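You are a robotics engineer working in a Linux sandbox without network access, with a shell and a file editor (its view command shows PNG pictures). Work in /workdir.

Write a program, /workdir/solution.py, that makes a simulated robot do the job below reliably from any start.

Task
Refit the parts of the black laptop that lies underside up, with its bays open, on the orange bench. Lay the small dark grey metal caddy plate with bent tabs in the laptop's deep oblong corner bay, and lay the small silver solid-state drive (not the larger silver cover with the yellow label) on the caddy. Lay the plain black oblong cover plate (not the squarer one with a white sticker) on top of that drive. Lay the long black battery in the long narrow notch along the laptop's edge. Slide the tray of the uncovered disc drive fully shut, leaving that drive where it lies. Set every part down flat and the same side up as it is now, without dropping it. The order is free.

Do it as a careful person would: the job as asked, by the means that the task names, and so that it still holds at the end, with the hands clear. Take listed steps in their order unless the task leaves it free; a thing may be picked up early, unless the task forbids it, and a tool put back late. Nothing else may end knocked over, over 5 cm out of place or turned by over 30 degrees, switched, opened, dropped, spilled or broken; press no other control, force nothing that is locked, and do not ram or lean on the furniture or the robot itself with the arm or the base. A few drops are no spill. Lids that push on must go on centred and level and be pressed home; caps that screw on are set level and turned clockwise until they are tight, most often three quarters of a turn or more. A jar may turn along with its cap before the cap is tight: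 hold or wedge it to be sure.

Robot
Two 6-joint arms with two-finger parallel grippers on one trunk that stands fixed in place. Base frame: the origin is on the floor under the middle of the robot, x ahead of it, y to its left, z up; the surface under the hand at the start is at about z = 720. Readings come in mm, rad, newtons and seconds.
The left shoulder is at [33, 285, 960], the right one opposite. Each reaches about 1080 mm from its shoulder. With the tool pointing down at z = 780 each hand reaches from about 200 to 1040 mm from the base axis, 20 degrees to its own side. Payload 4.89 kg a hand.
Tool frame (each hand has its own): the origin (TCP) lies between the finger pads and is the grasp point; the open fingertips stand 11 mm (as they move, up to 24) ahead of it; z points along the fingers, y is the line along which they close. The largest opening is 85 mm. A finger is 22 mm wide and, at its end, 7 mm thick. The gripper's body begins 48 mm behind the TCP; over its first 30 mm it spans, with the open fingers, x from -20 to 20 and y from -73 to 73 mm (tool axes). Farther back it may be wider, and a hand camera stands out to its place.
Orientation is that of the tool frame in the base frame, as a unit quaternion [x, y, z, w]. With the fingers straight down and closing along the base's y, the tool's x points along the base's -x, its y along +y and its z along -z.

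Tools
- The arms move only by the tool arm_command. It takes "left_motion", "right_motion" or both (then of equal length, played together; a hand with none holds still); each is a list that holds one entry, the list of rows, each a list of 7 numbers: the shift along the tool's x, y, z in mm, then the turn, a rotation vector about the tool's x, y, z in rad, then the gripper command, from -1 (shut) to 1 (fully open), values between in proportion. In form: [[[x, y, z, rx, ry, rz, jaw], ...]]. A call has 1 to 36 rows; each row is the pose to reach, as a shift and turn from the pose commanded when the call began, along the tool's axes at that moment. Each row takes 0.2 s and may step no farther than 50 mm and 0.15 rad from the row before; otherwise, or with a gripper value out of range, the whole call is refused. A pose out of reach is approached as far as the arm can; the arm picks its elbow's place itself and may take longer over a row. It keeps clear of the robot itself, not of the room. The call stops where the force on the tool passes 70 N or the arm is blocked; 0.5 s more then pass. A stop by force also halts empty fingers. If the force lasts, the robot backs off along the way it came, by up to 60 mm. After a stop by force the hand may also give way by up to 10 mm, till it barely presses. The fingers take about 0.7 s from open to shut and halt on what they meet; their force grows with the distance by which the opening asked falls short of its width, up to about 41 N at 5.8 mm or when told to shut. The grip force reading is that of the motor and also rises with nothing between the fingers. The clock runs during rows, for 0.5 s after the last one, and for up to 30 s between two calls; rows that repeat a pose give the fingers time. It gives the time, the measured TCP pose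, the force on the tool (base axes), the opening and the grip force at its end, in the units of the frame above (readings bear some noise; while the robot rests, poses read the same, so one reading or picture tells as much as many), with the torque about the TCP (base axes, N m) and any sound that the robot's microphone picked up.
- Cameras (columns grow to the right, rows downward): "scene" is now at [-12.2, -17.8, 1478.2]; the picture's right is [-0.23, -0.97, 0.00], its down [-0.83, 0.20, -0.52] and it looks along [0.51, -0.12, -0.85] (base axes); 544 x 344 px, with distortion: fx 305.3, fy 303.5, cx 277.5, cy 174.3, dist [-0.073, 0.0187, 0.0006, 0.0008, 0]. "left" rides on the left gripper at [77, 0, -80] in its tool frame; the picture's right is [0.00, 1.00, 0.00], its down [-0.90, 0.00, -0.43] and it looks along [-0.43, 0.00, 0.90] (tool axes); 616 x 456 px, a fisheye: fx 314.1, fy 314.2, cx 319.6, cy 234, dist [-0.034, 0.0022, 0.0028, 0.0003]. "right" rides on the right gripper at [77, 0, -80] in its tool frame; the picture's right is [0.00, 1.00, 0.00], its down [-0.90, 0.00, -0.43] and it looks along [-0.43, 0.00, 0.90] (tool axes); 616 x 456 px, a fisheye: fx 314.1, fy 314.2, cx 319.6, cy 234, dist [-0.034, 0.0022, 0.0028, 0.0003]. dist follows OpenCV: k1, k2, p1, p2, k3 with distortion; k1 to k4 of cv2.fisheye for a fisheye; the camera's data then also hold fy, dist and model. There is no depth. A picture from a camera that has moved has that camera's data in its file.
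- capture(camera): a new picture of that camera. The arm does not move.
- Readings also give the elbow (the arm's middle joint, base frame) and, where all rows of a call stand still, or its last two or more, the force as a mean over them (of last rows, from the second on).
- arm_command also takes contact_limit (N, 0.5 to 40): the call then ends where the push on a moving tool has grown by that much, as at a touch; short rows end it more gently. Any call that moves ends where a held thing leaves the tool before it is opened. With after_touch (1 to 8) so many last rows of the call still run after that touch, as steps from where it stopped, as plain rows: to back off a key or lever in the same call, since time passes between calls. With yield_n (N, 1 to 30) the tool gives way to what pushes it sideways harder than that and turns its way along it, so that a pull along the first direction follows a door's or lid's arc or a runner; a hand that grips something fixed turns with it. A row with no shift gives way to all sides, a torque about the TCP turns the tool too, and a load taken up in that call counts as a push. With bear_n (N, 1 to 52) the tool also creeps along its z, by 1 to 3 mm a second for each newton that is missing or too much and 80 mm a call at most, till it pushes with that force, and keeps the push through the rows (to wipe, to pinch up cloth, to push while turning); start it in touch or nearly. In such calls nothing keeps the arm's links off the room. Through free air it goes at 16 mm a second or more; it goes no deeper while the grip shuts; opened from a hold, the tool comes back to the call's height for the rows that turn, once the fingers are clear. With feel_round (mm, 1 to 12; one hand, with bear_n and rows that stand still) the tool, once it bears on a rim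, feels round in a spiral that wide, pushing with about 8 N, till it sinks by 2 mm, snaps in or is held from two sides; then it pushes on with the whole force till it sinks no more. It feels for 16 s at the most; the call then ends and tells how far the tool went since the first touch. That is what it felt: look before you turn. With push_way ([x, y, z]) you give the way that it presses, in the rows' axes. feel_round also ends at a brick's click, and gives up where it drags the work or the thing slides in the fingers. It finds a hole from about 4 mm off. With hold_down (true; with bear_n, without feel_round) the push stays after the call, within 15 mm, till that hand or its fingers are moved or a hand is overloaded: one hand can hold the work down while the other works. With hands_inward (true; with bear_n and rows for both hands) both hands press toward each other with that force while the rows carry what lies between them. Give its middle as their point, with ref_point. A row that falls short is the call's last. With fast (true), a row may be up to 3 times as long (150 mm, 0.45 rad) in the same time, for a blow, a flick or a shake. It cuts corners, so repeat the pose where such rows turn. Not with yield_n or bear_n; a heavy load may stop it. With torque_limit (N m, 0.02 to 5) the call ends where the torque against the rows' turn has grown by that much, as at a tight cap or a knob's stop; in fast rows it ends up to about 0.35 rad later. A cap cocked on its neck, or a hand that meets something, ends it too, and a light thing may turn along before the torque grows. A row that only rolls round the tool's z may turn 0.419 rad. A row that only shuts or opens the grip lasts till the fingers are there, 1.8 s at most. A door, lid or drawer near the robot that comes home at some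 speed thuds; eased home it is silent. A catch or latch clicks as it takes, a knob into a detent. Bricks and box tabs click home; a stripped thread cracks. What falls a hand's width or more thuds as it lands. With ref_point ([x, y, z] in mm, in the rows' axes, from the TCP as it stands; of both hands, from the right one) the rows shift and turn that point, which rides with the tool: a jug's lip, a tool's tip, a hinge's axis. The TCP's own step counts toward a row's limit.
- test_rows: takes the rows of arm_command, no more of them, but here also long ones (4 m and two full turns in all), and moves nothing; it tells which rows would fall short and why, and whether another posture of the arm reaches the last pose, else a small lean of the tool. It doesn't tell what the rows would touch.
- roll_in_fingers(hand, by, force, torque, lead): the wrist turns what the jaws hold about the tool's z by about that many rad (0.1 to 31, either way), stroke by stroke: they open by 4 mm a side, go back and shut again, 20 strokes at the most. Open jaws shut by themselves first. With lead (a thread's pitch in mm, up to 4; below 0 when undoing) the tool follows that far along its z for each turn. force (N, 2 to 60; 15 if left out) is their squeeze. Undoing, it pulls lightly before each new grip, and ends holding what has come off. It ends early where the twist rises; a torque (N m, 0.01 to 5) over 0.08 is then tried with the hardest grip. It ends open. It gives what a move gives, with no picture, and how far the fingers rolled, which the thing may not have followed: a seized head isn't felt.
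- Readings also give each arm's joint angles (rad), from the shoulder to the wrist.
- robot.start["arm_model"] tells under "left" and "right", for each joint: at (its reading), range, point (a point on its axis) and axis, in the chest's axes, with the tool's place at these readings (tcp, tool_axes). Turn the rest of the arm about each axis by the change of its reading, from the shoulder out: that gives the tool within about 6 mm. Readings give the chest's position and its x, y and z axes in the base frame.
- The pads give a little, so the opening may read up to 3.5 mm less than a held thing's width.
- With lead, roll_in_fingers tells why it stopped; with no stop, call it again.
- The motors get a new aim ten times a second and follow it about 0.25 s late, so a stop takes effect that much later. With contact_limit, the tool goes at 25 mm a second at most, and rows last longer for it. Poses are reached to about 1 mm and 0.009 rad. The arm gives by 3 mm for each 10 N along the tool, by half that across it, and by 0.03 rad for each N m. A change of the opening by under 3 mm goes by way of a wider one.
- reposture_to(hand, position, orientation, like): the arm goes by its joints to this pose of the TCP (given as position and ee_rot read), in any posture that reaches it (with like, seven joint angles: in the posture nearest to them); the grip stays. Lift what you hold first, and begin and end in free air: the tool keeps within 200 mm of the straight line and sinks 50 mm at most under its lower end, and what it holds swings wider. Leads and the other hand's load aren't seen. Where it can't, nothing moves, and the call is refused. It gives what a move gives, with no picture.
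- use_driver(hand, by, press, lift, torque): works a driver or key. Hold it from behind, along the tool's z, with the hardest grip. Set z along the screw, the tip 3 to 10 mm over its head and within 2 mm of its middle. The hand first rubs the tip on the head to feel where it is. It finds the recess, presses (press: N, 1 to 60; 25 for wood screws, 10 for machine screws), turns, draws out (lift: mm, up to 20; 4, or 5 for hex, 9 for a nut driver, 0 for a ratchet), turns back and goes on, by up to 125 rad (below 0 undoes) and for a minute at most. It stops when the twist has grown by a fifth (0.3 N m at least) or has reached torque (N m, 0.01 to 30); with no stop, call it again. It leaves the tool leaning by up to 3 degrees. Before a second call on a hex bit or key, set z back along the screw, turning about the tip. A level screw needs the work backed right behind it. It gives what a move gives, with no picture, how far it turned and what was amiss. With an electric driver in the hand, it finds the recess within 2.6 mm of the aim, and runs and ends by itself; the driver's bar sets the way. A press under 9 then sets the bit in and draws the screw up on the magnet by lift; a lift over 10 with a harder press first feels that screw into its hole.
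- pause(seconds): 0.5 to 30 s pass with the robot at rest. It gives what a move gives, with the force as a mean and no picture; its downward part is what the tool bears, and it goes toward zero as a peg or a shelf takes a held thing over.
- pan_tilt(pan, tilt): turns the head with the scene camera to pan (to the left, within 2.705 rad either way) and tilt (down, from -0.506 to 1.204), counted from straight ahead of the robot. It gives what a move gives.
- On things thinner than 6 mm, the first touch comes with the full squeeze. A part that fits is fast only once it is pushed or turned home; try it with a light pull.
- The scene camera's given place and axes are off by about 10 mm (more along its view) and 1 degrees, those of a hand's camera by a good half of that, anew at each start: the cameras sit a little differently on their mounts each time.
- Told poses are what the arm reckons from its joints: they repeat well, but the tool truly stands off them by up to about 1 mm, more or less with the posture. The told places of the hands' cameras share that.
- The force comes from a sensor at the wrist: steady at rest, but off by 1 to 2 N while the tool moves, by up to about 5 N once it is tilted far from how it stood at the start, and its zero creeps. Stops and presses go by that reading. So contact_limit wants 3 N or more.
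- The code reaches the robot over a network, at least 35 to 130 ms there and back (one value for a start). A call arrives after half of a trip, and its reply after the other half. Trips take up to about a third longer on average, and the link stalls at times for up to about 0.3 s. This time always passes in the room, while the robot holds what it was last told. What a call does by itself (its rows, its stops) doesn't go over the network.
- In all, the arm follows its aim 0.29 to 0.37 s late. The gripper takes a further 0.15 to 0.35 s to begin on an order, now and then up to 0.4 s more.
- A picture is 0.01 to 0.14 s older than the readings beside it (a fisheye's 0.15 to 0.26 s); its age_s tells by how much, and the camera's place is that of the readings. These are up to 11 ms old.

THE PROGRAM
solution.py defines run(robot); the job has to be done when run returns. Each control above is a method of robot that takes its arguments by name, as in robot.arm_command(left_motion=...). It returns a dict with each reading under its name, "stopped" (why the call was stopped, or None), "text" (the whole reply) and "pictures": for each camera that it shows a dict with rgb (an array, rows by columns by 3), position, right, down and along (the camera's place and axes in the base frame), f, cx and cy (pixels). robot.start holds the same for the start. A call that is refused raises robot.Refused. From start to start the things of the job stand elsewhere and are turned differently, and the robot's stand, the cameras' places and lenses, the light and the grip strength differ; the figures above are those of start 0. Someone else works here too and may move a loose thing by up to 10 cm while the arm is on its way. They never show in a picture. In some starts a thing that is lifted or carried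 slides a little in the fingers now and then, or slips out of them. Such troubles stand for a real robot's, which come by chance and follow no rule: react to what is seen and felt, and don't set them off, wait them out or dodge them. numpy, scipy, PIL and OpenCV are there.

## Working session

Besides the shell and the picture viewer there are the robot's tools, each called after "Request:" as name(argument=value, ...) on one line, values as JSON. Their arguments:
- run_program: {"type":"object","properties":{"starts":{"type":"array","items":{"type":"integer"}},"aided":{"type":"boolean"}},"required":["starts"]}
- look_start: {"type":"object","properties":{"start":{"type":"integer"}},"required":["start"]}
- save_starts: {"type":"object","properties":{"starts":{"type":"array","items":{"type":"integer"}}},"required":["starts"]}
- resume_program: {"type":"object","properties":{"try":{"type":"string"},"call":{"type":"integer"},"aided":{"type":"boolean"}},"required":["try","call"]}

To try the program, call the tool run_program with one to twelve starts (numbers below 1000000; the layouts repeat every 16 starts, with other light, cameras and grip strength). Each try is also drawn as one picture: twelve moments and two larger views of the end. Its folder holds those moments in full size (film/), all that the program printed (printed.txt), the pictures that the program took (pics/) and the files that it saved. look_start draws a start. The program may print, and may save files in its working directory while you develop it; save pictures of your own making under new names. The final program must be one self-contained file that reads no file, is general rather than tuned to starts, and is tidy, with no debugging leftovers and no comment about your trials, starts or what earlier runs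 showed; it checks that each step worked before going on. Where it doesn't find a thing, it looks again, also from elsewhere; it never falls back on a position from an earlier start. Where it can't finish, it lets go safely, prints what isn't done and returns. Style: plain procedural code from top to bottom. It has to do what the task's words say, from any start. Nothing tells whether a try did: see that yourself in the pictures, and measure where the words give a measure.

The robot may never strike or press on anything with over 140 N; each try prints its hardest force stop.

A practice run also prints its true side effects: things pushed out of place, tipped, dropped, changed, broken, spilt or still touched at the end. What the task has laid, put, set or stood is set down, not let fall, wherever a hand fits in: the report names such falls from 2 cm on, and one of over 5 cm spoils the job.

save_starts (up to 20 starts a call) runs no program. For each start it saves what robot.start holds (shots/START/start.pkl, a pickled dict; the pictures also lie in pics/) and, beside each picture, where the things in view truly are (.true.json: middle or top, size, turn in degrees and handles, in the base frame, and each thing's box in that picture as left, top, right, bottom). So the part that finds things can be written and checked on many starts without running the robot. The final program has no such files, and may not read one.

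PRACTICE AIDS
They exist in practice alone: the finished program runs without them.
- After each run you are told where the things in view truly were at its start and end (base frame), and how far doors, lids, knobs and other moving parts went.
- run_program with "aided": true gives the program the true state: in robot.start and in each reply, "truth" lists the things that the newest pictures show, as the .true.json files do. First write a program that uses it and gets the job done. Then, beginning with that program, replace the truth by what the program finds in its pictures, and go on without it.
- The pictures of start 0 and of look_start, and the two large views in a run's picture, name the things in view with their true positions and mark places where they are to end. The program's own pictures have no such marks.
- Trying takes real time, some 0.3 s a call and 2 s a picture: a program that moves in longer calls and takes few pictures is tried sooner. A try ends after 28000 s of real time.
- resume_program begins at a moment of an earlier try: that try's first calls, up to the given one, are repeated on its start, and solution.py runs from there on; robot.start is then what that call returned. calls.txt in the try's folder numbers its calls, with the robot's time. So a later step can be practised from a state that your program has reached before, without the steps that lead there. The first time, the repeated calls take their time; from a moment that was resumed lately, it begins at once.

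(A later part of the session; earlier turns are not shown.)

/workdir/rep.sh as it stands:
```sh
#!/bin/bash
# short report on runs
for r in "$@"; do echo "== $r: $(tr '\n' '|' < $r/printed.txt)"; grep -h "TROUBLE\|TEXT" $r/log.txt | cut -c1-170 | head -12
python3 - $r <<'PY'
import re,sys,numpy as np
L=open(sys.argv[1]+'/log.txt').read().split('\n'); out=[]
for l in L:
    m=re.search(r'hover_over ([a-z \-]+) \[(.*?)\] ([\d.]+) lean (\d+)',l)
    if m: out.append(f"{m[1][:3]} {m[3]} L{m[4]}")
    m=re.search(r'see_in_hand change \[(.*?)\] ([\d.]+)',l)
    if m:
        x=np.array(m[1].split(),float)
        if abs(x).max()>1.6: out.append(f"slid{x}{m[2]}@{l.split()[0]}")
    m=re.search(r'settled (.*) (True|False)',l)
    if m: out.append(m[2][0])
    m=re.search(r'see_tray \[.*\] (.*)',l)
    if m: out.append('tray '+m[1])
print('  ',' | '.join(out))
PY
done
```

Request:
run_program(starts=[50,51,52,53,54,55,56,57], aided=true)

```text
start 50: the program ran to its end; ended at 520 s after 262 calls; force stops 0; side effects: none; picture: runs/014_start50/film.png
truly, at the start (base frame, mm): disk caddy middle [350.0, 262.0, 723.0], turned -89.0 degrees; laptop disk bay top [640.0, -74.0, 739.0], turned -85.0 degrees; solid-state drive middle [948.0, 83.0, 747.0], turned -103.0 degrees; laptop battery middle [399.0, -225.0, 730.0], turned -93.0 degrees; laptop battery bay top [783.0, 56.0, 735.0], turned -85.0 degrees; service cover middle [286.0, -199.0, 721.0], turned 152.0 degrees; disc tray middle [653.0, 189.0, 756.0], slid to 60.0 (shut 0.0, open 95.0); mains tester middle [672.0, -161.0, 727.0], turned 5.0 degrees; flat screwdriver middle [715.0, -171.0, 729.0], turned 11.0 degrees; hair dryer cord middle [543.0, -203.0, 726.0]; driver bit middle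 [590.0, -312.0, 747.0], turned -87.0 degrees; screw case middle [635.0, -319.0, 750.0], turned -91.0 degrees; prying pick middle [679.0, -306.0, 745.0], turned -91.0 degrees; red meter plug middle [601.0, 366.0, 758.0], turned -102.0 degrees; near memory clip middle [667.0, 12.0, 748.0], turned to 0.0 degrees (shut 0.0, open 4.0); laser sled middle [626.0, 197.0, 760.0], slid to 0.0 (shut 0.0, open 16.0)
truly, at the end (base frame, mm): laptop disk bay top [640.0, -74.0, 739.0], turned -85.0 degrees; laptop battery middle [784.0, 55.0, 745.0], turned 95.0 degrees; laptop battery bay top [783.0, 56.0, 735.0], turned -85.0 degrees; service cover middle [639.0, -58.0, 753.0], turned -175.0 degrees; disc tray middle [658.0, 128.0, 756.0], slid to 0.0 (shut 0.0, open 95.0); near memory clip middle [667.0, 12.0, 748.0], turned to 0.0 degrees (shut 0.0, open 4.0); memory module middle [701.0, 20.0, 746.0], turned -85.0 degrees; opened laptop middle [696.0, 31.0, 740.0], turned -85.0 degrees; far memory clip middle [736.0, 18.0, 748.0], turned to 0.0 degrees (shut 0.0, open 4.0); mains tester middle [672.0, -161.0, 727.0], turned 5.0 degrees; black laptop lid middle [695.0, 31.0, 723.0], turned to -0.0 degrees (shut 0.0, open 125.0); flat screwdriver middle [715.0, -171.0, 729.0], turned 11.0 degrees; disc drive middle [660.0, 109.0, 758.0], turned -85.0 degrees; drive spindle middle [660.0, 110.0, 760.0], turned to -0.0 degrees (shut 0.0, open 360.0); hair dryer cord middle [543.0, -203.0, 726.0]; laser sled middle [632.0, 136.0, 760.0], slid to 0.0 (shut 0.0, open 16.0)
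truly, parts that move: disc tray slides from 0 (shut) to 95 (open) mm: 60 at the start, 0 to 60 on the way, 0 at the end; near memory clip turns from 0 (shut) to 4 (open) degrees: 0 at the start, 0 to 0 on the way, 0 at the end; laser sled slides from 0 (shut) to 16 (open) mm: 0 at the start, 0 to 0 on the way, 0 at the end; zero knob turns from -90 (shut) to 90 (open) degrees: -0 at the start, -0 to -0 on the way, -0 at the end; range dial turns from 0 (shut) to 330 (open) degrees: -0 at the start, -0 to -0 on the way, -0 at the end; drive spindle turns from 0 (shut) to 360 (open) degrees: -0 at the start, -0 to -0 on the way, -0 at the end; clear case lid turns from 0 (shut) to 180 (open) degrees: 180 at the start, 180 to 180 on the way, 180 at the end; tweezer arm turns from 0 (shut) to 3 (open) degrees: -0 at the start, -0 to -0 on the way, -0 at the end
All parts are in place and the tray is shut.
robot time 520.0 calls 262 real 626

start 51: the program ran to its end; ended at 513 s after 250 calls; force stops 0; side effects: none; picture: runs/014_start51/film.png
truly, at the start (base frame, mm): disk caddy middle [311.0, 162.0, 723.0], turned 142.0 degrees; laptop disk bay top [640.0, -124.0, 739.0], turned -85.0 degrees; solid-state drive middle [948.0, 33.0, 747.0], turned -103.0 degrees; laptop battery middle [382.0, -120.0, 730.0], turned -176.0 degrees; laptop battery bay top [783.0, 6.0, 735.0], turned -85.0 degrees; service cover middle [309.0, -298.0, 721.0], turned 102.0 degrees; disc tray middle [653.0, 139.0, 756.0], slid to 60.0 (shut 0.0, open 95.0); zero knob middle [654.0, 308.0, 755.0], turned to -0.0 degrees (shut -90.0, open 90.0); range dial middle [637.0, 352.0, 756.0], turned to -0.0 degrees (shut 0.0, open 330.0); red meter plug middle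 [601.0, 316.0, 758.0], turned -102.0 degrees; hair dryer cord middle [543.0, -253.0, 726.0]; driver bit middle [590.0, -362.0, 747.0], turned -87.0 degrees; test lead middle [657.0, 364.0, 748.0]; flat screwdriver middle [715.0, -221.0, 729.0], turned 11.0 degrees; multimeter middle [673.0, 343.0, 737.0], turned -102.0 degrees; black meter plug middle [618.0, 396.0, 758.0], turned -102.0 degrees
truly, at the end (base frame, mm): laptop disk bay top [640.0, -124.0, 739.0], turned -85.0 degrees; laptop battery middle [785.0, 7.0, 745.0], turned 95.0 degrees; laptop battery bay top [783.0, 6.0, 735.0], turned -85.0 degrees; service cover middle [638.0, -108.0, 753.0], turned 5.0 degrees; disc tray middle [659.0, 78.0, 756.0], slid to 0.0 (shut 0.0, open 95.0); near memory clip middle [667.0, -38.0, 748.0], turned to 0.0 degrees (shut 0.0, open 4.0); memory module middle [701.0, -30.0, 746.0], turned -85.0 degrees; opened laptop middle [696.0, -19.0, 740.0], turned -85.0 degrees; mains tester middle [672.0, -211.0, 727.0], turned 5.0 degrees; far memory clip middle [736.0, -32.0, 748.0], turned to 0.0 degrees (shut 0.0, open 4.0); black laptop lid middle [695.0, -19.0, 723.0], turned to -0.0 degrees (shut 0.0, open 125.0); flat screwdriver middle [715.0, -221.0, 729.0], turned 11.0 degrees; disc drive middle [661.0, 59.0, 758.0], turned -85.0 degrees; drive spindle middle [660.0, 61.0, 760.0], turned to -0.0 degrees (shut 0.0, open 360.0); hair dryer cord middle [543.0, -253.0, 726.0]; laser sled middle [632.0, 86.0, 760.0], slid to 0.0 (shut 0.0, open 16.0)
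truly, parts that move: disc tray slides from 0 (shut) to 95 (open) mm: 60 at the start, 0 to 60 on the way, 0 at the end; zero knob turns from -90 (shut) to 90 (open) degrees: -0 at the start, -0 to -0 on the way, -0 at the end; range dial turns from 0 (shut) to 330 (open) degrees: -0 at the start, -0 to -0 on the way, -0 at the end; laser sled slides from 0 (shut) to 16 (open) mm: 0 at the start, 0 to 0 on the way, 0 at the end; red heat switch turns from -14 (shut) to 14 (open) degrees: -14 at the start, -14 to -14 on the way, -14 at the end; white blower switch turns from -14 (shut) to 14 (open) degrees: -14 at the start, -14 to -14 on the way, -14 at the end; drive spindle turns from 0 (shut) to 360 (open) degrees: -0 at the start, -0 to -0 on the way, -0 at the end; clear case lid turns from 0 (shut) to 180 (open) degrees: 180 at the start, 180 to 180 on the way, 180 at the end
All parts are in place and the tray is shut.
robot time 512.8 calls 250 real 632

start 52: the program ran to its end; ended at 513 s after 241 calls; force stops 0; side effects: none; picture: runs/014_start52/film.png
truly, at the start (base frame, mm): disk caddy middle [276.0, 124.0, 723.0], turned 5.0 degrees; laptop disk bay top [590.0, -74.0, 739.0], turned -85.0 degrees; solid-state drive middle [898.0, 83.0, 747.0], turned -103.0 degrees; laptop battery middle [366.0, -146.0, 730.0], turned -49.0 degrees; laptop battery bay top [733.0, 56.0, 735.0], turned -85.0 degrees; service cover middle [345.0, -319.0, 721.0], turned 86.0 degrees; disc tray middle [603.0, 189.0, 756.0], slid to 60.0 (shut 0.0, open 95.0); drive spindle middle [605.0, 172.0, 760.0], turned to -0.0 degrees (shut 0.0, open 360.0); laser sled middle [576.0, 197.0, 760.0], slid to 0.0 (shut 0.0, open 16.0); zero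 knob middle [604.0, 358.0, 755.0], turned to -0.0 degrees (shut -90.0, open 90.0); red heat switch middle [788.0, 302.0, 764.0], turned to -14.0 degrees (shut -14.0, open 14.0); red meter plug middle [551.0, 366.0, 758.0], turned -102.0 degrees; white blower switch middle [804.0, 308.0, 768.0], turned to -14.0 degrees (shut -14.0, open 14.0); disc drive middle [610.0, 110.0, 758.0], turned -85.0 degrees; hair dryer cord middle [493.0, -203.0, 726.0]; range dial middle [587.0, 402.0, 756.0], turned to -0.0 degrees (shut 0.0, open 330.0)
truly, at the end (base frame, mm): laptop disk bay top [590.0, -74.0, 739.0], turned -85.0 degrees; laptop battery middle [735.0, 55.0, 745.0], turned 95.0 degrees; laptop battery bay top [733.0, 56.0, 735.0], turned -85.0 degrees; service cover middle [589.0, -58.0, 753.0], turned 5.0 degrees; disc tray middle [609.0, 128.0, 756.0], slid to 0.0 (shut 0.0, open 95.0); near memory clip middle [617.0, 12.0, 748.0], turned to 0.0 degrees (shut 0.0, open 4.0); memory module middle [651.0, 20.0, 746.0], turned -85.0 degrees; opened laptop middle [646.0, 31.0, 740.0], turned -85.0 degrees; mains tester middle [622.0, -161.0, 727.0], turned 5.0 degrees; far memory clip middle [686.0, 18.0, 748.0], turned to 0.0 degrees (shut 0.0, open 4.0); black laptop lid middle [645.0, 31.0, 723.0], turned to -0.0 degrees (shut 0.0, open 125.0); flat screwdriver middle [665.0, -171.0, 729.0], turned 11.0 degrees; disc drive middle [610.0, 109.0, 758.0], turned -85.0 degrees; drive spindle middle [610.0, 111.0, 760.0], turned to 0.0 degrees (shut 0.0, open 360.0); hair dryer cord middle [493.0, -203.0, 726.0]; laser sled middle [582.0, 137.0, 760.0], slid to 0.0 (shut 0.0, open 16.0)
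truly, parts that move: disc tray slides from 0 (shut) to 95 (open) mm: 60 at the start, 0 to 60 on the way, 0 at the end; drive spindle turns from 0 (shut) to 360 (open) degrees: -0 at the start, -0 to -0 on the way, 0 at the end; laser sled slides from 0 (shut) to 16 (open) mm: 0 at the start, 0 to 0 on the way, 0 at the end; zero knob turns from -90 (shut) to 90 (open) degrees: -0 at the start, -0 to -0 on the way, -0 at the end; red heat switch turns from -14 (shut) to 14 (open) degrees: -14 at the start, -14 to -14 on the way, -14 at the end; white blower switch turns from -14 (shut) to 14 (open) degrees: -14 at the start, -14 to -14 on the way, -14 at the end; range dial turns from 0 (shut) to 330 (open) degrees: -0 at the start, -0 to -0 on the way, -0 at the end; near memory clip turns from 0 (shut) to 4 (open) degrees: 0 at the start, 0 to 0 on the way, 0 at the end
All parts are in place and the tray is shut.
robot time 513.1 calls 241 real 612

start 53: the program ran to its end; ended at 512 s after 246 calls; force stops 0; side effects: none; picture: runs/014_start53/film.png
truly, at the start (base frame, mm): disk caddy middle [375.0, 67.0, 723.0], turned -32.0 degrees; laptop disk bay top [640.0, -74.0, 739.0], turned -85.0 degrees; solid-state drive middle [948.0, 83.0, 747.0], turned -103.0 degrees; laptop battery middle [334.0, -99.0, 730.0], turned -159.0 degrees; laptop battery bay top [783.0, 56.0, 735.0], turned -85.0 degrees; service cover middle [406.0, -286.0, 721.0], turned 96.0 degrees; disc tray middle [653.0, 189.0, 756.0], slid to 60.0 (shut 0.0, open 95.0); prying pick middle [679.0, -306.0, 745.0], turned -91.0 degrees; clear case lid middle [633.0, -400.0, 756.0], turned to 180.0 degrees (shut 0.0, open 180.0); screw case middle [635.0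, -319.0, 750.0], turned -91.0 degrees; tweezer arm middle [686.0, -414.0, 745.0], turned to -0.0 degrees (shut 0.0, open 3.0); rosin lump middle [642.0, -393.0, 744.0], turned -90.0 degrees; solder coil middle [671.0, -417.0, 746.0], turned -90.0 degrees; tweezers middle [693.0, -413.0, 741.0], turned 12.0 degrees; silver laptop lid middle [677.0, -411.0, 738.0], turned to -0.0 degrees (shut 0.0, open 130.0); eraser middle [638.0, -424.0, 746.0], turned -111.0 degrees
truly, at the end (base frame, mm): laptop disk bay top [640.0, -74.0, 739.0], turned -85.0 degrees; laptop battery middle [784.0, 57.0, 745.0], turned 95.0 degrees; laptop battery bay top [783.0, 56.0, 735.0], turned -85.0 degrees; service cover middle [638.0, -59.0, 753.0], turned 5.0 degrees; disc tray middle [659.0, 129.0, 756.0], slid to 0.0 (shut 0.0, open 95.0); near memory clip middle [667.0, 12.0, 748.0], turned to 0.0 degrees (shut 0.0, open 4.0); memory module middle [701.0, 20.0, 746.0], turned -85.0 degrees; opened laptop middle [696.0, 31.0, 740.0], turned -85.0 degrees; far memory clip middle [736.0, 18.0, 748.0], turned to 0.0 degrees (shut 0.0, open 4.0); mains tester middle [672.0, -161.0, 727.0], turned 5.0 degrees; black laptop lid middle [695.0, 31.0, 723.0], turned to -0.0 degrees (shut 0.0, open 125.0); flat screwdriver middle [715.0, -171.0, 729.0], turned 11.0 degrees; disc drive middle [660.0, 109.0, 758.0], turned -85.0 degrees; drive spindle middle [660.0, 111.0, 760.0], turned to -0.0 degrees (shut 0.0, open 360.0); hair dryer cord middle [543.0, -203.0, 726.0]; laser sled middle [632.0, 137.0, 760.0], slid to 0.0 (shut 0.0, open 16.0)
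truly, parts that move: disc tray slides from 0 (shut) to 95 (open) mm: 60 at the start, -0 to 60 on the way, 0 at the end; clear case lid turns from 0 (shut) to 180 (open) degrees: 180 at the start, 180 to 180 on the way, 180 at the end; tweezer arm turns from 0 (shut) to 3 (open) degrees: -0 at the start, -0 to -0 on the way, -0 at the end; silver laptop lid turns from 0 (shut) to 130 (open) degrees: -0 at the start, -0 to -0 on the way, -0 at the end; zero knob turns from -90 (shut) to 90 (open) degrees: -0 at the start, -0 to -0 on the way, -0 at the end; range dial turns from 0 (shut) to 330 (open) degrees: -0 at the start, -0 to -0 on the way, -0 at the end; laser sled slides from 0 (shut) to 16 (open) mm: 0 at the start, 0 to 0 on the way, 0 at the end; drive spindle turns from 0 (shut) to 360 (open) degrees: -0 at the start, -0 to -0 on the way, -0 at the end
All parts are in place and the tray is shut.
robot time 511.6 calls 246 real 591

start 54: the program ran to its end; ended at 515 s after 245 calls; force stops 0; side effects: none; picture: runs/014_start54/film.png
truly, at the start (base frame, mm): disk caddy middle [311.0, 77.0, 723.0], turned 152.0 degrees; laptop disk bay top [640.0, -74.0, 739.0], turned -85.0 degrees; solid-state drive middle [948.0, 83.0, 747.0], turned -103.0 degrees; laptop battery middle [448.0, -27.0, 730.0], turned 104.0 degrees; laptop battery bay top [783.0, 56.0, 735.0], turned -85.0 degrees; service cover middle [434.0, -315.0, 721.0], turned -149.0 degrees; disc tray middle [653.0, 189.0, 756.0], slid to 60.0 (shut 0.0, open 95.0); laser sled middle [626.0, 197.0, 760.0], slid to 0.0 (shut 0.0, open 16.0); red meter plug middle [601.0, 366.0, 758.0], turned -102.0 degrees; screw case middle [635.0, -319.0, 750.0],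 turned -91.0 degrees; drive spindle middle [655.0, 172.0, 760.0], turned to -0.0 degrees (shut 0.0, open 360.0); driver bit middle [590.0, -312.0, 747.0], turned -87.0 degrees; prying pick middle [679.0, -306.0, 745.0], turned -91.0 degrees; clear case lid middle [633.0, -400.0, 756.0], turned to 180.0 degrees (shut 0.0, open 180.0); zero knob middle [654.0, 358.0, 755.0], turned to -0.0 degrees (shut -90.0, open 90.0); rosin lump middle [642.0, -393.0, 744.0], turned -90.0 degrees
truly, at the end (base frame, mm): laptop disk bay top [640.0, -74.0, 739.0], turned -85.0 degrees; laptop battery middle [784.0, 57.0, 745.0], turned 95.0 degrees; laptop battery bay top [783.0, 56.0, 735.0], turned -85.0 degrees; service cover middle [638.0, -58.0, 753.0], turned -175.0 degrees; disc tray middle [658.0, 129.0, 756.0], slid to 0.0 (shut 0.0, open 95.0); near memory clip middle [667.0, 12.0, 748.0], turned to 0.0 degrees (shut 0.0, open 4.0); memory module middle [701.0, 20.0, 746.0], turned -85.0 degrees; opened laptop middle [696.0, 31.0, 740.0], turned -85.0 degrees; far memory clip middle [736.0, 18.0, 748.0], turned to 0.0 degrees (shut 0.0, open 4.0); mains tester middle [672.0, -161.0, 727.0], turned 5.0 degrees; black laptop lid middle [695.0, 31.0, 723.0], turned to -0.0 degrees (shut 0.0, open 125.0); flat screwdriver middle [715.0, -171.0, 729.0], turned 11.0 degrees; disc drive middle [660.0, 109.0, 758.0], turned -85.0 degrees; drive spindle middle [660.0, 111.0, 760.0], turned to -0.0 degrees (shut 0.0, open 360.0); hair dryer cord middle [543.0, -203.0, 726.0]; laser sled middle [632.0, 137.0, 760.0], slid to 0.0 (shut 0.0, open 16.0)
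truly, parts that move: disc tray slides from 0 (shut) to 95 (open) mm: 60 at the start, 0 to 60 on the way, 0 at the end; laser sled slides from 0 (shut) to 16 (open) mm: 0 at the start, 0 to 0 on the way, 0 at the end; drive spindle turns from 0 (shut) to 360 (open) degrees: -0 at the start, -0 to -0 on the way, -0 at the end; clear case lid turns from 0 (shut) to 180 (open) degrees: 180 at the start, 180 to 180 on the way, 180 at the end; zero knob turns from -90 (shut) to 90 (open) degrees: -0 at the start, -0 to -0 on the way, -0 at the end; range dial turns from 0 (shut) to 330 (open) degrees: -0 at the start, -0 to -0 on the way, -0 at the end; tweezer arm turns from 0 (shut) to 3 (open) degrees: -0 at the start, -0 to -0 on the way, -0 at the end; near memory clip turns from 0 (shut) to 4 (open) degrees: 0 at the start, 0 to 0 on the way, 0 at the end
All parts are in place and the tray is shut.
robot time 514.9 calls 245 real 609

start 55: the program ran to its end; ended at 544 s after 260 calls; force stops 0; side effects: none; picture: runs/014_start55/film.png
truly, at the start (base frame, mm): disk caddy middle [375.0, 216.0, 723.0], turned -58.0 degrees; laptop disk bay top [590.0, -74.0, 739.0], turned -85.0 degrees; solid-state drive middle [898.0, 83.0, 747.0], turned -103.0 degrees; laptop battery middle [346.0, -93.0, 730.0], turned -166.0 degrees; laptop battery bay top [733.0, 56.0, 735.0], turned -85.0 degrees; service cover middle [347.0, -267.0, 721.0], turned 1.0 degrees; disc tray middle [603.0, 189.0, 756.0], slid to 60.0 (shut 0.0, open 95.0); prying pick middle [629.0, -306.0, 745.0], turned -91.0 degrees; screw case middle [585.0, -319.0, 750.0], turned -91.0 degrees; driver bit middle [540.0, -312.0, 747.0], turned -87.0 degrees; flat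 screwdriver middle [665.0, -171.0, 729.0], turned 11.0 degrees; clear case lid middle [583.0, -400.0, 756.0], turned to 180.0 degrees (shut 0.0, open 180.0); mains tester middle [622.0, -161.0, 727.0], turned 5.0 degrees; rosin lump middle [592.0, -393.0, 744.0], turned -90.0 degrees; red heat switch middle [788.0, 302.0, 764.0], turned to -14.0 degrees (shut -14.0, open 14.0); tweezer arm middle [636.0, -414.0, 745.0], turned to -0.0 degrees (shut 0.0, open 3.0)
truly, at the end (base frame, mm): laptop disk bay top [590.0, -74.0, 739.0], turned -85.0 degrees; laptop battery middle [734.0, 56.0, 745.0], turned 95.0 degrees; laptop battery bay top [733.0, 56.0, 735.0], turned -85.0 degrees; service cover middle [591.0, -59.0, 753.0], turned 4.0 degrees; disc tray middle [609.0, 128.0, 756.0], slid to 0.0 (shut 0.0, open 95.0); near memory clip middle [617.0, 12.0, 748.0], turned to 0.0 degrees (shut 0.0, open 4.0); memory module middle [651.0, 20.0, 746.0], turned -85.0 degrees; opened laptop middle [646.0, 31.0, 740.0], turned -85.0 degrees; mains tester middle [622.0, -161.0, 727.0], turned 5.0 degrees; far memory clip middle [686.0, 18.0, 748.0], turned to 0.0 degrees (shut 0.0, open 4.0); black laptop lid middle [645.0, 31.0, 723.0], turned to -0.0 degrees (shut 0.0, open 125.0); flat screwdriver middle [665.0, -171.0, 729.0], turned 11.0 degrees; disc drive middle [610.0, 109.0, 758.0], turned -85.0 degrees; drive spindle middle [610.0, 111.0, 760.0], turned to -0.0 degrees (shut 0.0, open 360.0); hair dryer cord middle [493.0, -203.0, 726.0]; laser sled middle [582.0, 136.0, 760.0], slid to 0.0 (shut 0.0, open 16.0)
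truly, parts that move: disc tray slides from 0 (shut) to 95 (open) mm: 60 at the start, 0 to 60 on the way, 0 at the end; clear case lid turns from 0 (shut) to 180 (open) degrees: 180 at the start, 180 to 180 on the way, 180 at the end; red heat switch turns from -14 (shut) to 14 (open) degrees: -14 at the start, -14 to -14 on the way, -14 at the end; tweezer arm turns from 0 (shut) to 3 (open) degrees: -0 at the start, -0 to -0 on the way, -0 at the end; white blower switch turns from -14 (shut) to 14 (open) degrees: -14 at the start, -14 to -14 on the way, -14 at the end; drive spindle turns from 0 (shut) to 360 (open) degrees: -0 at the start, -0 to -0 on the way, -0 at the end; laser sled slides from 0 (shut) to 16 (open) mm: 0 at the start, 0 to 0 on the way, 0 at the end; zero knob turns from -90 (shut) to 90 (open) degrees: -0 at the start, -0 to -0 on the way, -0 at the end
Trouble: the cover plate doesn't go in
All parts are in place and the tray is shut.
robot time 544.0 calls 260 real 651

start 56: the program ran to its end; ended at 520 s after 248 calls; force stops 0; side effects: none; picture: runs/014_start56/film.png
truly, at the start (base frame, mm): disk caddy middle [280.0, 64.0, 723.0], turned -73.0 degrees; laptop disk bay top [640.0, -74.0, 739.0], turned -85.0 degrees; solid-state drive middle [948.0, 83.0, 747.0], turned -103.0 degrees; laptop battery middle [426.0, 7.0, 730.0], turned -81.0 degrees; laptop battery bay top [783.0, 56.0, 735.0], turned -85.0 degrees; service cover middle [436.0, -313.0, 721.0], turned 158.0 degrees; disc tray middle [653.0, 189.0, 756.0], slid to 60.0 (shut 0.0, open 95.0); flat screwdriver middle [715.0, -171.0, 729.0], turned 11.0 degrees; prying pick middle [679.0, -306.0, 745.0], turned -91.0 degrees;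 mains tester middle [672.0, -161.0, 727.0], turned 5.0 degrees; screw case middle [635.0, -319.0, 750.0], turned -91.0 degrees; driver bit middle [590.0, -312.0, 747.0], turned -87.0 degrees; zero knob middle [654.0, 358.0, 755.0], turned to -0.0 degrees (shut -90.0, open 90.0); range dial middle [637.0, 402.0, 756.0], turned to -0.0 degrees (shut 0.0, open 330.0); hair dryer cord middle [543.0, -203.0, 726.0]; barrel plug middle [829.0, -234.0, 726.0], turned -163.0 degrees
truly, at the end (base frame, mm): laptop disk bay top [640.0, -74.0, 739.0], turned -85.0 degrees; laptop battery middle [784.0, 56.0, 745.0], turned 95.0 degrees; laptop battery bay top [783.0, 56.0, 735.0], turned -85.0 degrees; service cover middle [639.0, -59.0, 753.0], turned -175.0 degrees; disc tray middle [659.0, 126.0, 756.0], slid to 0.0 (shut 0.0, open 95.0); near memory clip middle [667.0, 12.0, 748.0], turned to 0.0 degrees (shut 0.0, open 4.0); memory module middle [701.0, 20.0, 746.0], turned -85.0 degrees; opened laptop middle [696.0, 31.0, 740.0], turned -85.0 degrees; mains tester middle [672.0, -161.0, 727.0], turned 5.0 degrees; far memory clip middle [736.0, 18.0, 748.0], turned to 0.0 degrees (shut 0.0, open 4.0); black laptop lid middle [695.0, 31.0, 723.0], turned to -0.0 degrees (shut 0.0, open 125.0); flat screwdriver middle [715.0, -171.0, 729.0], turned 11.0 degrees; disc drive middle [660.0, 106.0, 758.0], turned -85.0 degrees; drive spindle middle [660.0, 108.0, 760.0], turned to 0.0 degrees (shut 0.0, open 360.0); hair dryer cord middle [543.0, -203.0, 726.0]; laser sled middle [632.0, 134.0, 760.0], slid to 0.0 (shut 0.0, open 16.0)
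truly, parts that move: disc tray slides from 0 (shut) to 95 (open) mm: 60 at the start, 0 to 60 on the way, 0 at the end; zero knob turns from -90 (shut) to 90 (open) degrees: -0 at the start, -0 to -0 on the way, -0 at the end; range dial turns from 0 (shut) to 330 (open) degrees: -0 at the start, -0 to -0 on the way, -0 at the end; laser sled slides from 0 (shut) to 16 (open) mm: 0 at the start, 0 to 0 on the way, 0 at the end; drive spindle turns from 0 (shut) to 360 (open) degrees: -0 at the start, -0 to -0 on the way, 0 at the end; clear case lid turns from 0 (shut) to 180 (open) degrees: 180 at the start, 180 to 180 on the way, 180 at the end; tweezer arm turns from 0 (shut) to 3 (open) degrees: -0 at the start, -0 to -0 on the way, -0 at the end; near memory clip turns from 0 (shut) to 4 (open) degrees: 0 at the start, 0 to 0 on the way, 0 at the end
All parts are in place and the tray is shut.
robot time 519.5 calls 248 real 608

start 57: the program ran to its end; ended at 499 s after 243 calls; force stops 0; side effects: none; picture: runs/014_start57/film.png
truly, at the start (base frame, mm): disk caddy middle [316.0, 269.0, 723.0], turned -15.0 degrees; laptop disk bay top [640.0, -74.0, 739.0], turned -85.0 degrees; solid-state drive middle [948.0, 83.0, 747.0], turned -103.0 degrees; laptop battery middle [329.0, -24.0, 730.0], turned 132.0 degrees; laptop battery bay top [783.0, 56.0, 735.0], turned -85.0 degrees; service cover middle [369.0, -281.0, 721.0], turned 132.0 degrees; disc tray middle [653.0, 189.0, 756.0], slid to 60.0 (shut 0.0, open 95.0); range dial middle [637.0, 402.0, 756.0], turned to -0.0 degrees (shut 0.0, open 330.0); zero knob middle [654.0, 358.0, 755.0], turned to -0.0 degrees (shut -90.0, open 90.0); red meter plug middle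 [601.0, 366.0, 758.0], turned -102.0 degrees; black meter plug middle [618.0, 446.0, 758.0], turned -102.0 degrees; test lead middle [657.0, 414.0, 748.0]; multimeter middle [673.0, 393.0, 737.0], turned -102.0 degrees; test probe middle [716.0, 472.0, 733.0], turned -6.0 degrees; phone plug middle [674.0, 475.0, 723.0], turned -85.0 degrees; phone plug middle [694.0, 481.0, 726.0], turned 162.0 degrees
truly, at the end (base frame, mm): laptop disk bay top [640.0, -74.0, 739.0], turned -85.0 degrees; laptop battery middle [784.0, 56.0, 745.0], turned 95.0 degrees; laptop battery bay top [783.0, 56.0, 735.0], turned -85.0 degrees; service cover middle [639.0, -58.0, 753.0], turned -175.0 degrees; disc tray middle [658.0, 128.0, 756.0], slid to 0.0 (shut 0.0, open 95.0); near memory clip middle [667.0, 12.0, 748.0], turned to 0.0 degrees (shut 0.0, open 4.0); memory module middle [701.0, 20.0, 746.0], turned -85.0 degrees; opened laptop middle [696.0, 31.0, 740.0], turned -85.0 degrees; far memory clip middle [736.0, 18.0, 748.0], turned to 0.0 degrees (shut 0.0, open 4.0); mains tester middle [672.0, -161.0, 727.0], turned 5.0 degrees; black laptop lid middle [695.0, 31.0, 723.0], turned to -0.0 degrees (shut 0.0, open 125.0); flat screwdriver middle [715.0, -171.0, 729.0], turned 11.0 degrees; disc drive middle [660.0, 109.0, 758.0], turned -85.0 degrees; drive spindle middle [660.0, 111.0, 760.0], turned to 0.0 degrees (shut 0.0, open 360.0); hair dryer cord middle [543.0, -203.0, 726.0]; laser sled middle [632.0, 136.0, 760.0], slid to 0.0 (shut 0.0, open 16.0)
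truly, parts that move: disc tray slides from 0 (shut) to 95 (open) mm: 60 at the start, -0 to 60 on the way, 0 at the end; range dial turns from 0 (shut) to 330 (open) degrees: -0 at the start, -0 to -0 on the way, -0 at the end; zero knob turns from -90 (shut) to 90 (open) degrees: -0 at the start, -0 to -0 on the way, -0 at the end; laser sled slides from 0 (shut) to 16 (open) mm: 0 at the start, 0 to 0 on the way, 0 at the end; drive spindle turns from 0 (shut) to 360 (open) degrees: -0 at the start, -0 to -0 on the way, 0 at the end; clear case lid turns from 0 (shut) to 180 (open) degrees: 180 at the start, 180 to 180 on the way, 180 at the end; tweezer arm turns from 0 (shut) to 3 (open) degrees: -0 at the start, -0 to -0 on the way, -0 at the end; near memory clip turns from 0 (shut) to 4 (open) degrees: 0 at the start, 0 to 0 on the way, 0 at the end
All parts are in place and the tray is shut.
robot time 499.2 calls 243 real 591
```

```bash
cd /workdir; cp main.py main_v3.py; ./rep.sh runs/014_*; awk '/hover_over cover/{f=1} f' runs/014_start55/log.txt | grep -v "snap\|follow" | cut -c1-150 | sed 's/  */ /g' | head -48; grep "T \(disk caddy\|laptop batt\|service\|solid\)" runs/014_start50/log.txt | head -12 | cut -c1-100
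```

```text
== runs/014_start50: All parts are in place and the tray is shut.|robot time 520.0 calls 262 real 626|
   tray 59.97 0.91 | tray 0.1 0.91 | bat 0.92 L0 | T | cad 0.9 L0 | T | sol 0.92 L10 | T | cov 0.96 L0 | T
== runs/014_start51: All parts are in place and the tray is shut.|robot time 512.8 calls 250 real 632|
   tray 59.87 0.89 | tray -0.2 0.88 | bat 0.84 L0 | T | cad 0.91 L0 | T | sol 0.93 L17 | T | cov 0.94 L0 | T
== runs/014_start52: All parts are in place and the tray is shut.|robot time 513.1 calls 241 real 612|
   tray 59.98 0.91 | tray 0.01 0.91 | bat 0.94 L0 | T | cad 0.91 L0 | T | sol 0.75 L5 | T | cov 0.96 L0 | T
== runs/014_start53: All parts are in place and the tray is shut.|robot time 511.6 calls 246 real 591|
   tray 59.69 0.9 | tray -0.3 0.88 | bat 0.91 L0 | T | cad 0.95 L0 | T | sol 0.93 L10 | T | cov 0.95 L0 | T
== runs/014_start54: All parts are in place and the tray is shut.|robot time 514.9 calls 245 real 609|
   tray 59.82 0.89 | tray -0.22 0.89 | bat 0.92 L0 | T | cad 0.88 L0 | T | sol 0.92 L10 | T | cov 0.94 L0 | T
== runs/014_start55: Trouble: the cover plate doesn't go in|All parts are in place and the tray is shut.|robot time 544.0 calls 260 real 651|
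245 517.0 lower TROUBLE the cover plate doesn't go in
   tray 59.92 0.92 | tray -0.03 0.9 | bat 0.8 L0 | T | cad 0.93 L0 | T | sol 0.78 L5 | T | cov 0.88 L0 | T
== runs/014_start56: All parts are in place and the tray is shut.|robot time 519.5 calls 248 real 608|
   tray 60.1 0.86 | tray -0.1 0.87 | bat 0.87 L0 | T | cad 0.92 L0 | T | sol 0.91 L10 | T | cov 0.95 L0 | T
== runs/014_start57: All parts are in place and the tray is shut.|robot time 499.2 calls 243 real 591|
   tray 60.04 0.86 | tray 0.22 0.83 | bat 0.75 L2 | T | cad 0.89 L0 | T | sol 0.83 L10 | T | cov 0.95 L0 | T
209 467.2 hover_over cover plate [ 346.8 -267.4 723.8 91. 0.1] 0.88 lean 0
210 467.2 touch left [347.3, -267.9, 744.8] [-1.1, 0.7, 0.9] 84.8 -
211 469.7 touch left [346.5, -266.7, 731.4] [-0.8, 0.9, 1.9] 84.8 stopped in row 19 (left hand): the force on the to
213 475.5 T service cover [346.0, -267.0, 722.0] 1.0 0 None inhand [ 0.5 -0.4 12.9]
214 477.4 T service cover [346.0, -267.0, 730.0] 1.0 0 None inhand [ 0.5 -0.2 13.7]
214 479.2 pick cover plate [ 0.1 0.4 11.1] 76.0
215 479.2 T service cover [346.0, -267.0, 766.0] 1.0 0 None inhand [ 0.6 -0.5 13.8]
216 480.8 see_in_hand change [ 0.1 0.8 -0.4 -0.2 0.1 0. ] 0.94 76.0 off [-185.9 260. 14. -0.1 0.1 -4.1]
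217 480.8 T service cover [449.0, -88.0, 767.0] 5.0 0 None inhand [ 0.6 0. 13.6]
218 484.1 see_in_hand change [ 0.1 -0.1 0. -0.1 0.1 0. ] 0.96 76.0 off [-16.9 141.7 14.8 -0.1 -0.3 0. ]
219 484.1 T service cover [589.0, -75.0, 776.0] 5.0 0 None inhand [ 0.8 -0.4 13.8]
220 486.7 see_in_hand change [-0.5 0.7 0.9 -0.2 -0.9 0.5] 0.7 76.0 off [-17.3 1.3 24.9 -0.4 -0.7 0.5]
221 486.7 T service cover [589.0, -58.0, 776.0] 4.0 1 None inhand [ 1. 0.1 13.5]
222 488.5 see_in_hand change [ 0.9 0.6 0.7 -0.2 -0.5 0.1] 0.74 76.0 off [ 0.3 0.8 25.3 -0.2 -0.7 0. ]
223 488.5 T service cover [590.0, -59.0, 757.0] 4.0 2 None inhand [-0. 0.2 13.9]
224 490.6 T service cover [590.0, -59.0, 757.0] 5.0 1 None inhand [-0. 0.2 14. ]
225 492.0 T service cover [590.0, -59.0, 755.0] 5.0 1 None inhand [-0.1 -0.6 13.3]
225 492.0 touch left [590.8, -58.5, 768.3] [-1.0, 0.0, 1.2] 76.0 stopped in row 7 (left hand): the force on the too
226 494.1 see_in_hand change [-0.7 0.8 1.5 -0.5 -0.3 -0.2] 0.69 76.0 off [-0.3 -0.1 5.6 -0.4 -0.4 0.2]
227 494.1 T service cover [590.0, -58.0, 756.0] 4.0 2 None inhand [ 1. -0.6 13.6]
228 495.7 T service cover [589.0, -59.0, 756.0] 5.0 2 None inhand [ 0.2 -0.7 13.3]
229 497.1 T service cover [590.0, -59.0, 755.0] 5.0 2 None inhand [ 0.2 -0.5 13.6]
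229 497.1 touch left [590.7, -58.6, 768.6] [-0.4, 1.0, 0.2] 76.0 stopped in row 4 (left hand): the force on the too
230 498.5 see_in_hand change [ 0.4 -0.5 -0.2 -0. -0.3 0.1] 0.7 76.0 off [-0.1 -0.5 5.7 -0.4 -0.3 0.3]
231 498.5 T service cover [590.0, -58.0, 756.0] 4.0 3 None inhand [ 0.1 -0.3 13.9]
232 500.2 T service cover [590.0, -59.0, 756.0] 5.0 2 None inhand [ 0.2 -0.3 13.6]
233 501.6 T service cover [590.0, -59.0, 755.0] 5.0 2 None inhand [ 0.1 -0.4 13.9]
233 501.6 touch left [590.7, -58.5, 768.9] [-1.3, 0.5, 1.0] 76.0 stopped in row 6 (left hand): the force on the too
234 503.4 see_in_hand change [-0.3 0. -0.4 0.1 0.3 0. ] 0.71 76.0 off [-0.3 -0.4 5.6 0.2 0. 0.2]
235 503.4 T service cover [590.0, -59.0, 757.0] 4.0 2 None inhand [ 0.2 0.2 13.6]
237 506.4 T service cover [590.0, -59.0, 755.0] 4.0 2 None inhand [ 0. -0.8 13.4]
237 506.4 touch left [591.0, -58.5, 768.4] [-0.6, 0.6, 0.5] 76.0 stopped in row 5 (left hand): the force on the too
238 508.0 T service cover [590.0, -58.0, 755.0] 4.0 2 None inhand [ 1. -0.7 13.4]
238 508.0 see_in_hand change [ 0.3 0.4 0.9 -0.2 -0.4 0.1] 0.7 76.0 off [ 0. -0.3 6. -0.4 -0.6 -0. ]
239 508.0 T service cover [589.0, -59.0, 756.0] 5.0 3 None inhand [ 0. -0.6 13.9]
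240 509.8 T service cover [591.0, -58.0, 756.0] 5.0 2 None inhand [ 0.5 0.2 13.5]
241 511.1 touch left [591.1, -57.9, 769.1] [-1.0, 0.2, 1.0] 76.0 stopped in row 3 (left hand): the force on the too
242 512.4 see_in_hand change [ 0.1 -0.4 -0.1 0.4 -0.1 0.2] 0.72 76.0 off [ 0.6 -0.8 6.6 0.1 0. 0.2]
243 512.4 T service cover [590.0, -58.0, 756.0] 5.0 2 None inhand [ 0.7 -0.4 13.9]
245 515.4 T service cover [590.0, -59.0, 755.0] 5.0 2 None inhand [ 0.6 -0.5 13.8]
245 515.4 touch left [590.8, -59.0, 768.8] [-0.8, 0.3, 1.2] 76.0 stopped in row 5 (left hand): the force on the too
245 517.0 lower TROUBLE the cover plate doesn't go in
246 517.0 T service cover [591.0, -59.0, 755.0] 5.0 2 None inhand [ 0.5 0.3 13.7]
246 517.0 touch left [591.0, -59.0, 768.7] [-1.2, 0.6, 1.6] 76.0 stopped in row 3 (left hand): the force on the too
247 518.2 T service cover [591.0, -59.0, 753.0] 4.0 0 None inhand [ 0.5 0.3 15.8]
257 535.3 touch left [588.1, -59.1, 784.2] [-0.7, 0.3, 0.9] 0.0 -
258 538.1 touch left [588.1, -59.3, 778.5] [-0.6, 0.4, 1.9] 0.0 stopped in row 11 (left hand): the force on the to
258 540.9 feel_top left 755.0 rel 0.9
1 0.0       T disk caddy [350.0, 262.0, 723.0] -89.0 0 None inhand [189.1 -40.8 292.7]
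1 0.0       T solid-state drive [948.0, 83.0, 747.0] -103.0 6 None inhand [-409.  -219.8  269.9]
1 0.0       T laptop battery [399.0, -225.0, 730.0] -93.0 0 None inhand [ 140.1 -527.8  285.8]
1 0.0       T service cover [286.0, -199.0, 721.0] 152.0 0 None inhand [ 253.1 -501.8  294.6]
86 200.3       T laptop battery [399.0, -225.0, 739.0] -93.0 0 None inhand [ 0.3  3.2 26.9]
87 201.9       T laptop battery [399.0, -225.0, 775.0] -93.0 0 None inhand [ 0.1  3.3 27.5]
89 203.4       T laptop battery [436.0, -155.0, 775.0] 1.0 0 None inhand [ 0.1  3.  27.4]
90 207.3       T laptop battery [472.0, -91.0, 775.0] 95.0 0 None inhand [ 0.2  3.7 27.4]
92 210.9       T laptop battery [637.0, -75.0, 783.0] 95.0 0 None inhand [-0.5  3.7 27.6]
94 213.7       T laptop battery [785.0, 56.0, 785.0] 95.0 0 None inhand [-0.2  3.4 27.4]
96 216.6       T laptop battery [785.0, 55.0, 768.0] 95.0 1 None inhand [ 0.4  3.2 27.5]
97 218.5       T laptop battery [784.0, 56.0, 767.0] 95.0 1 None inhand [ 0.1  3.2 27.5]
```

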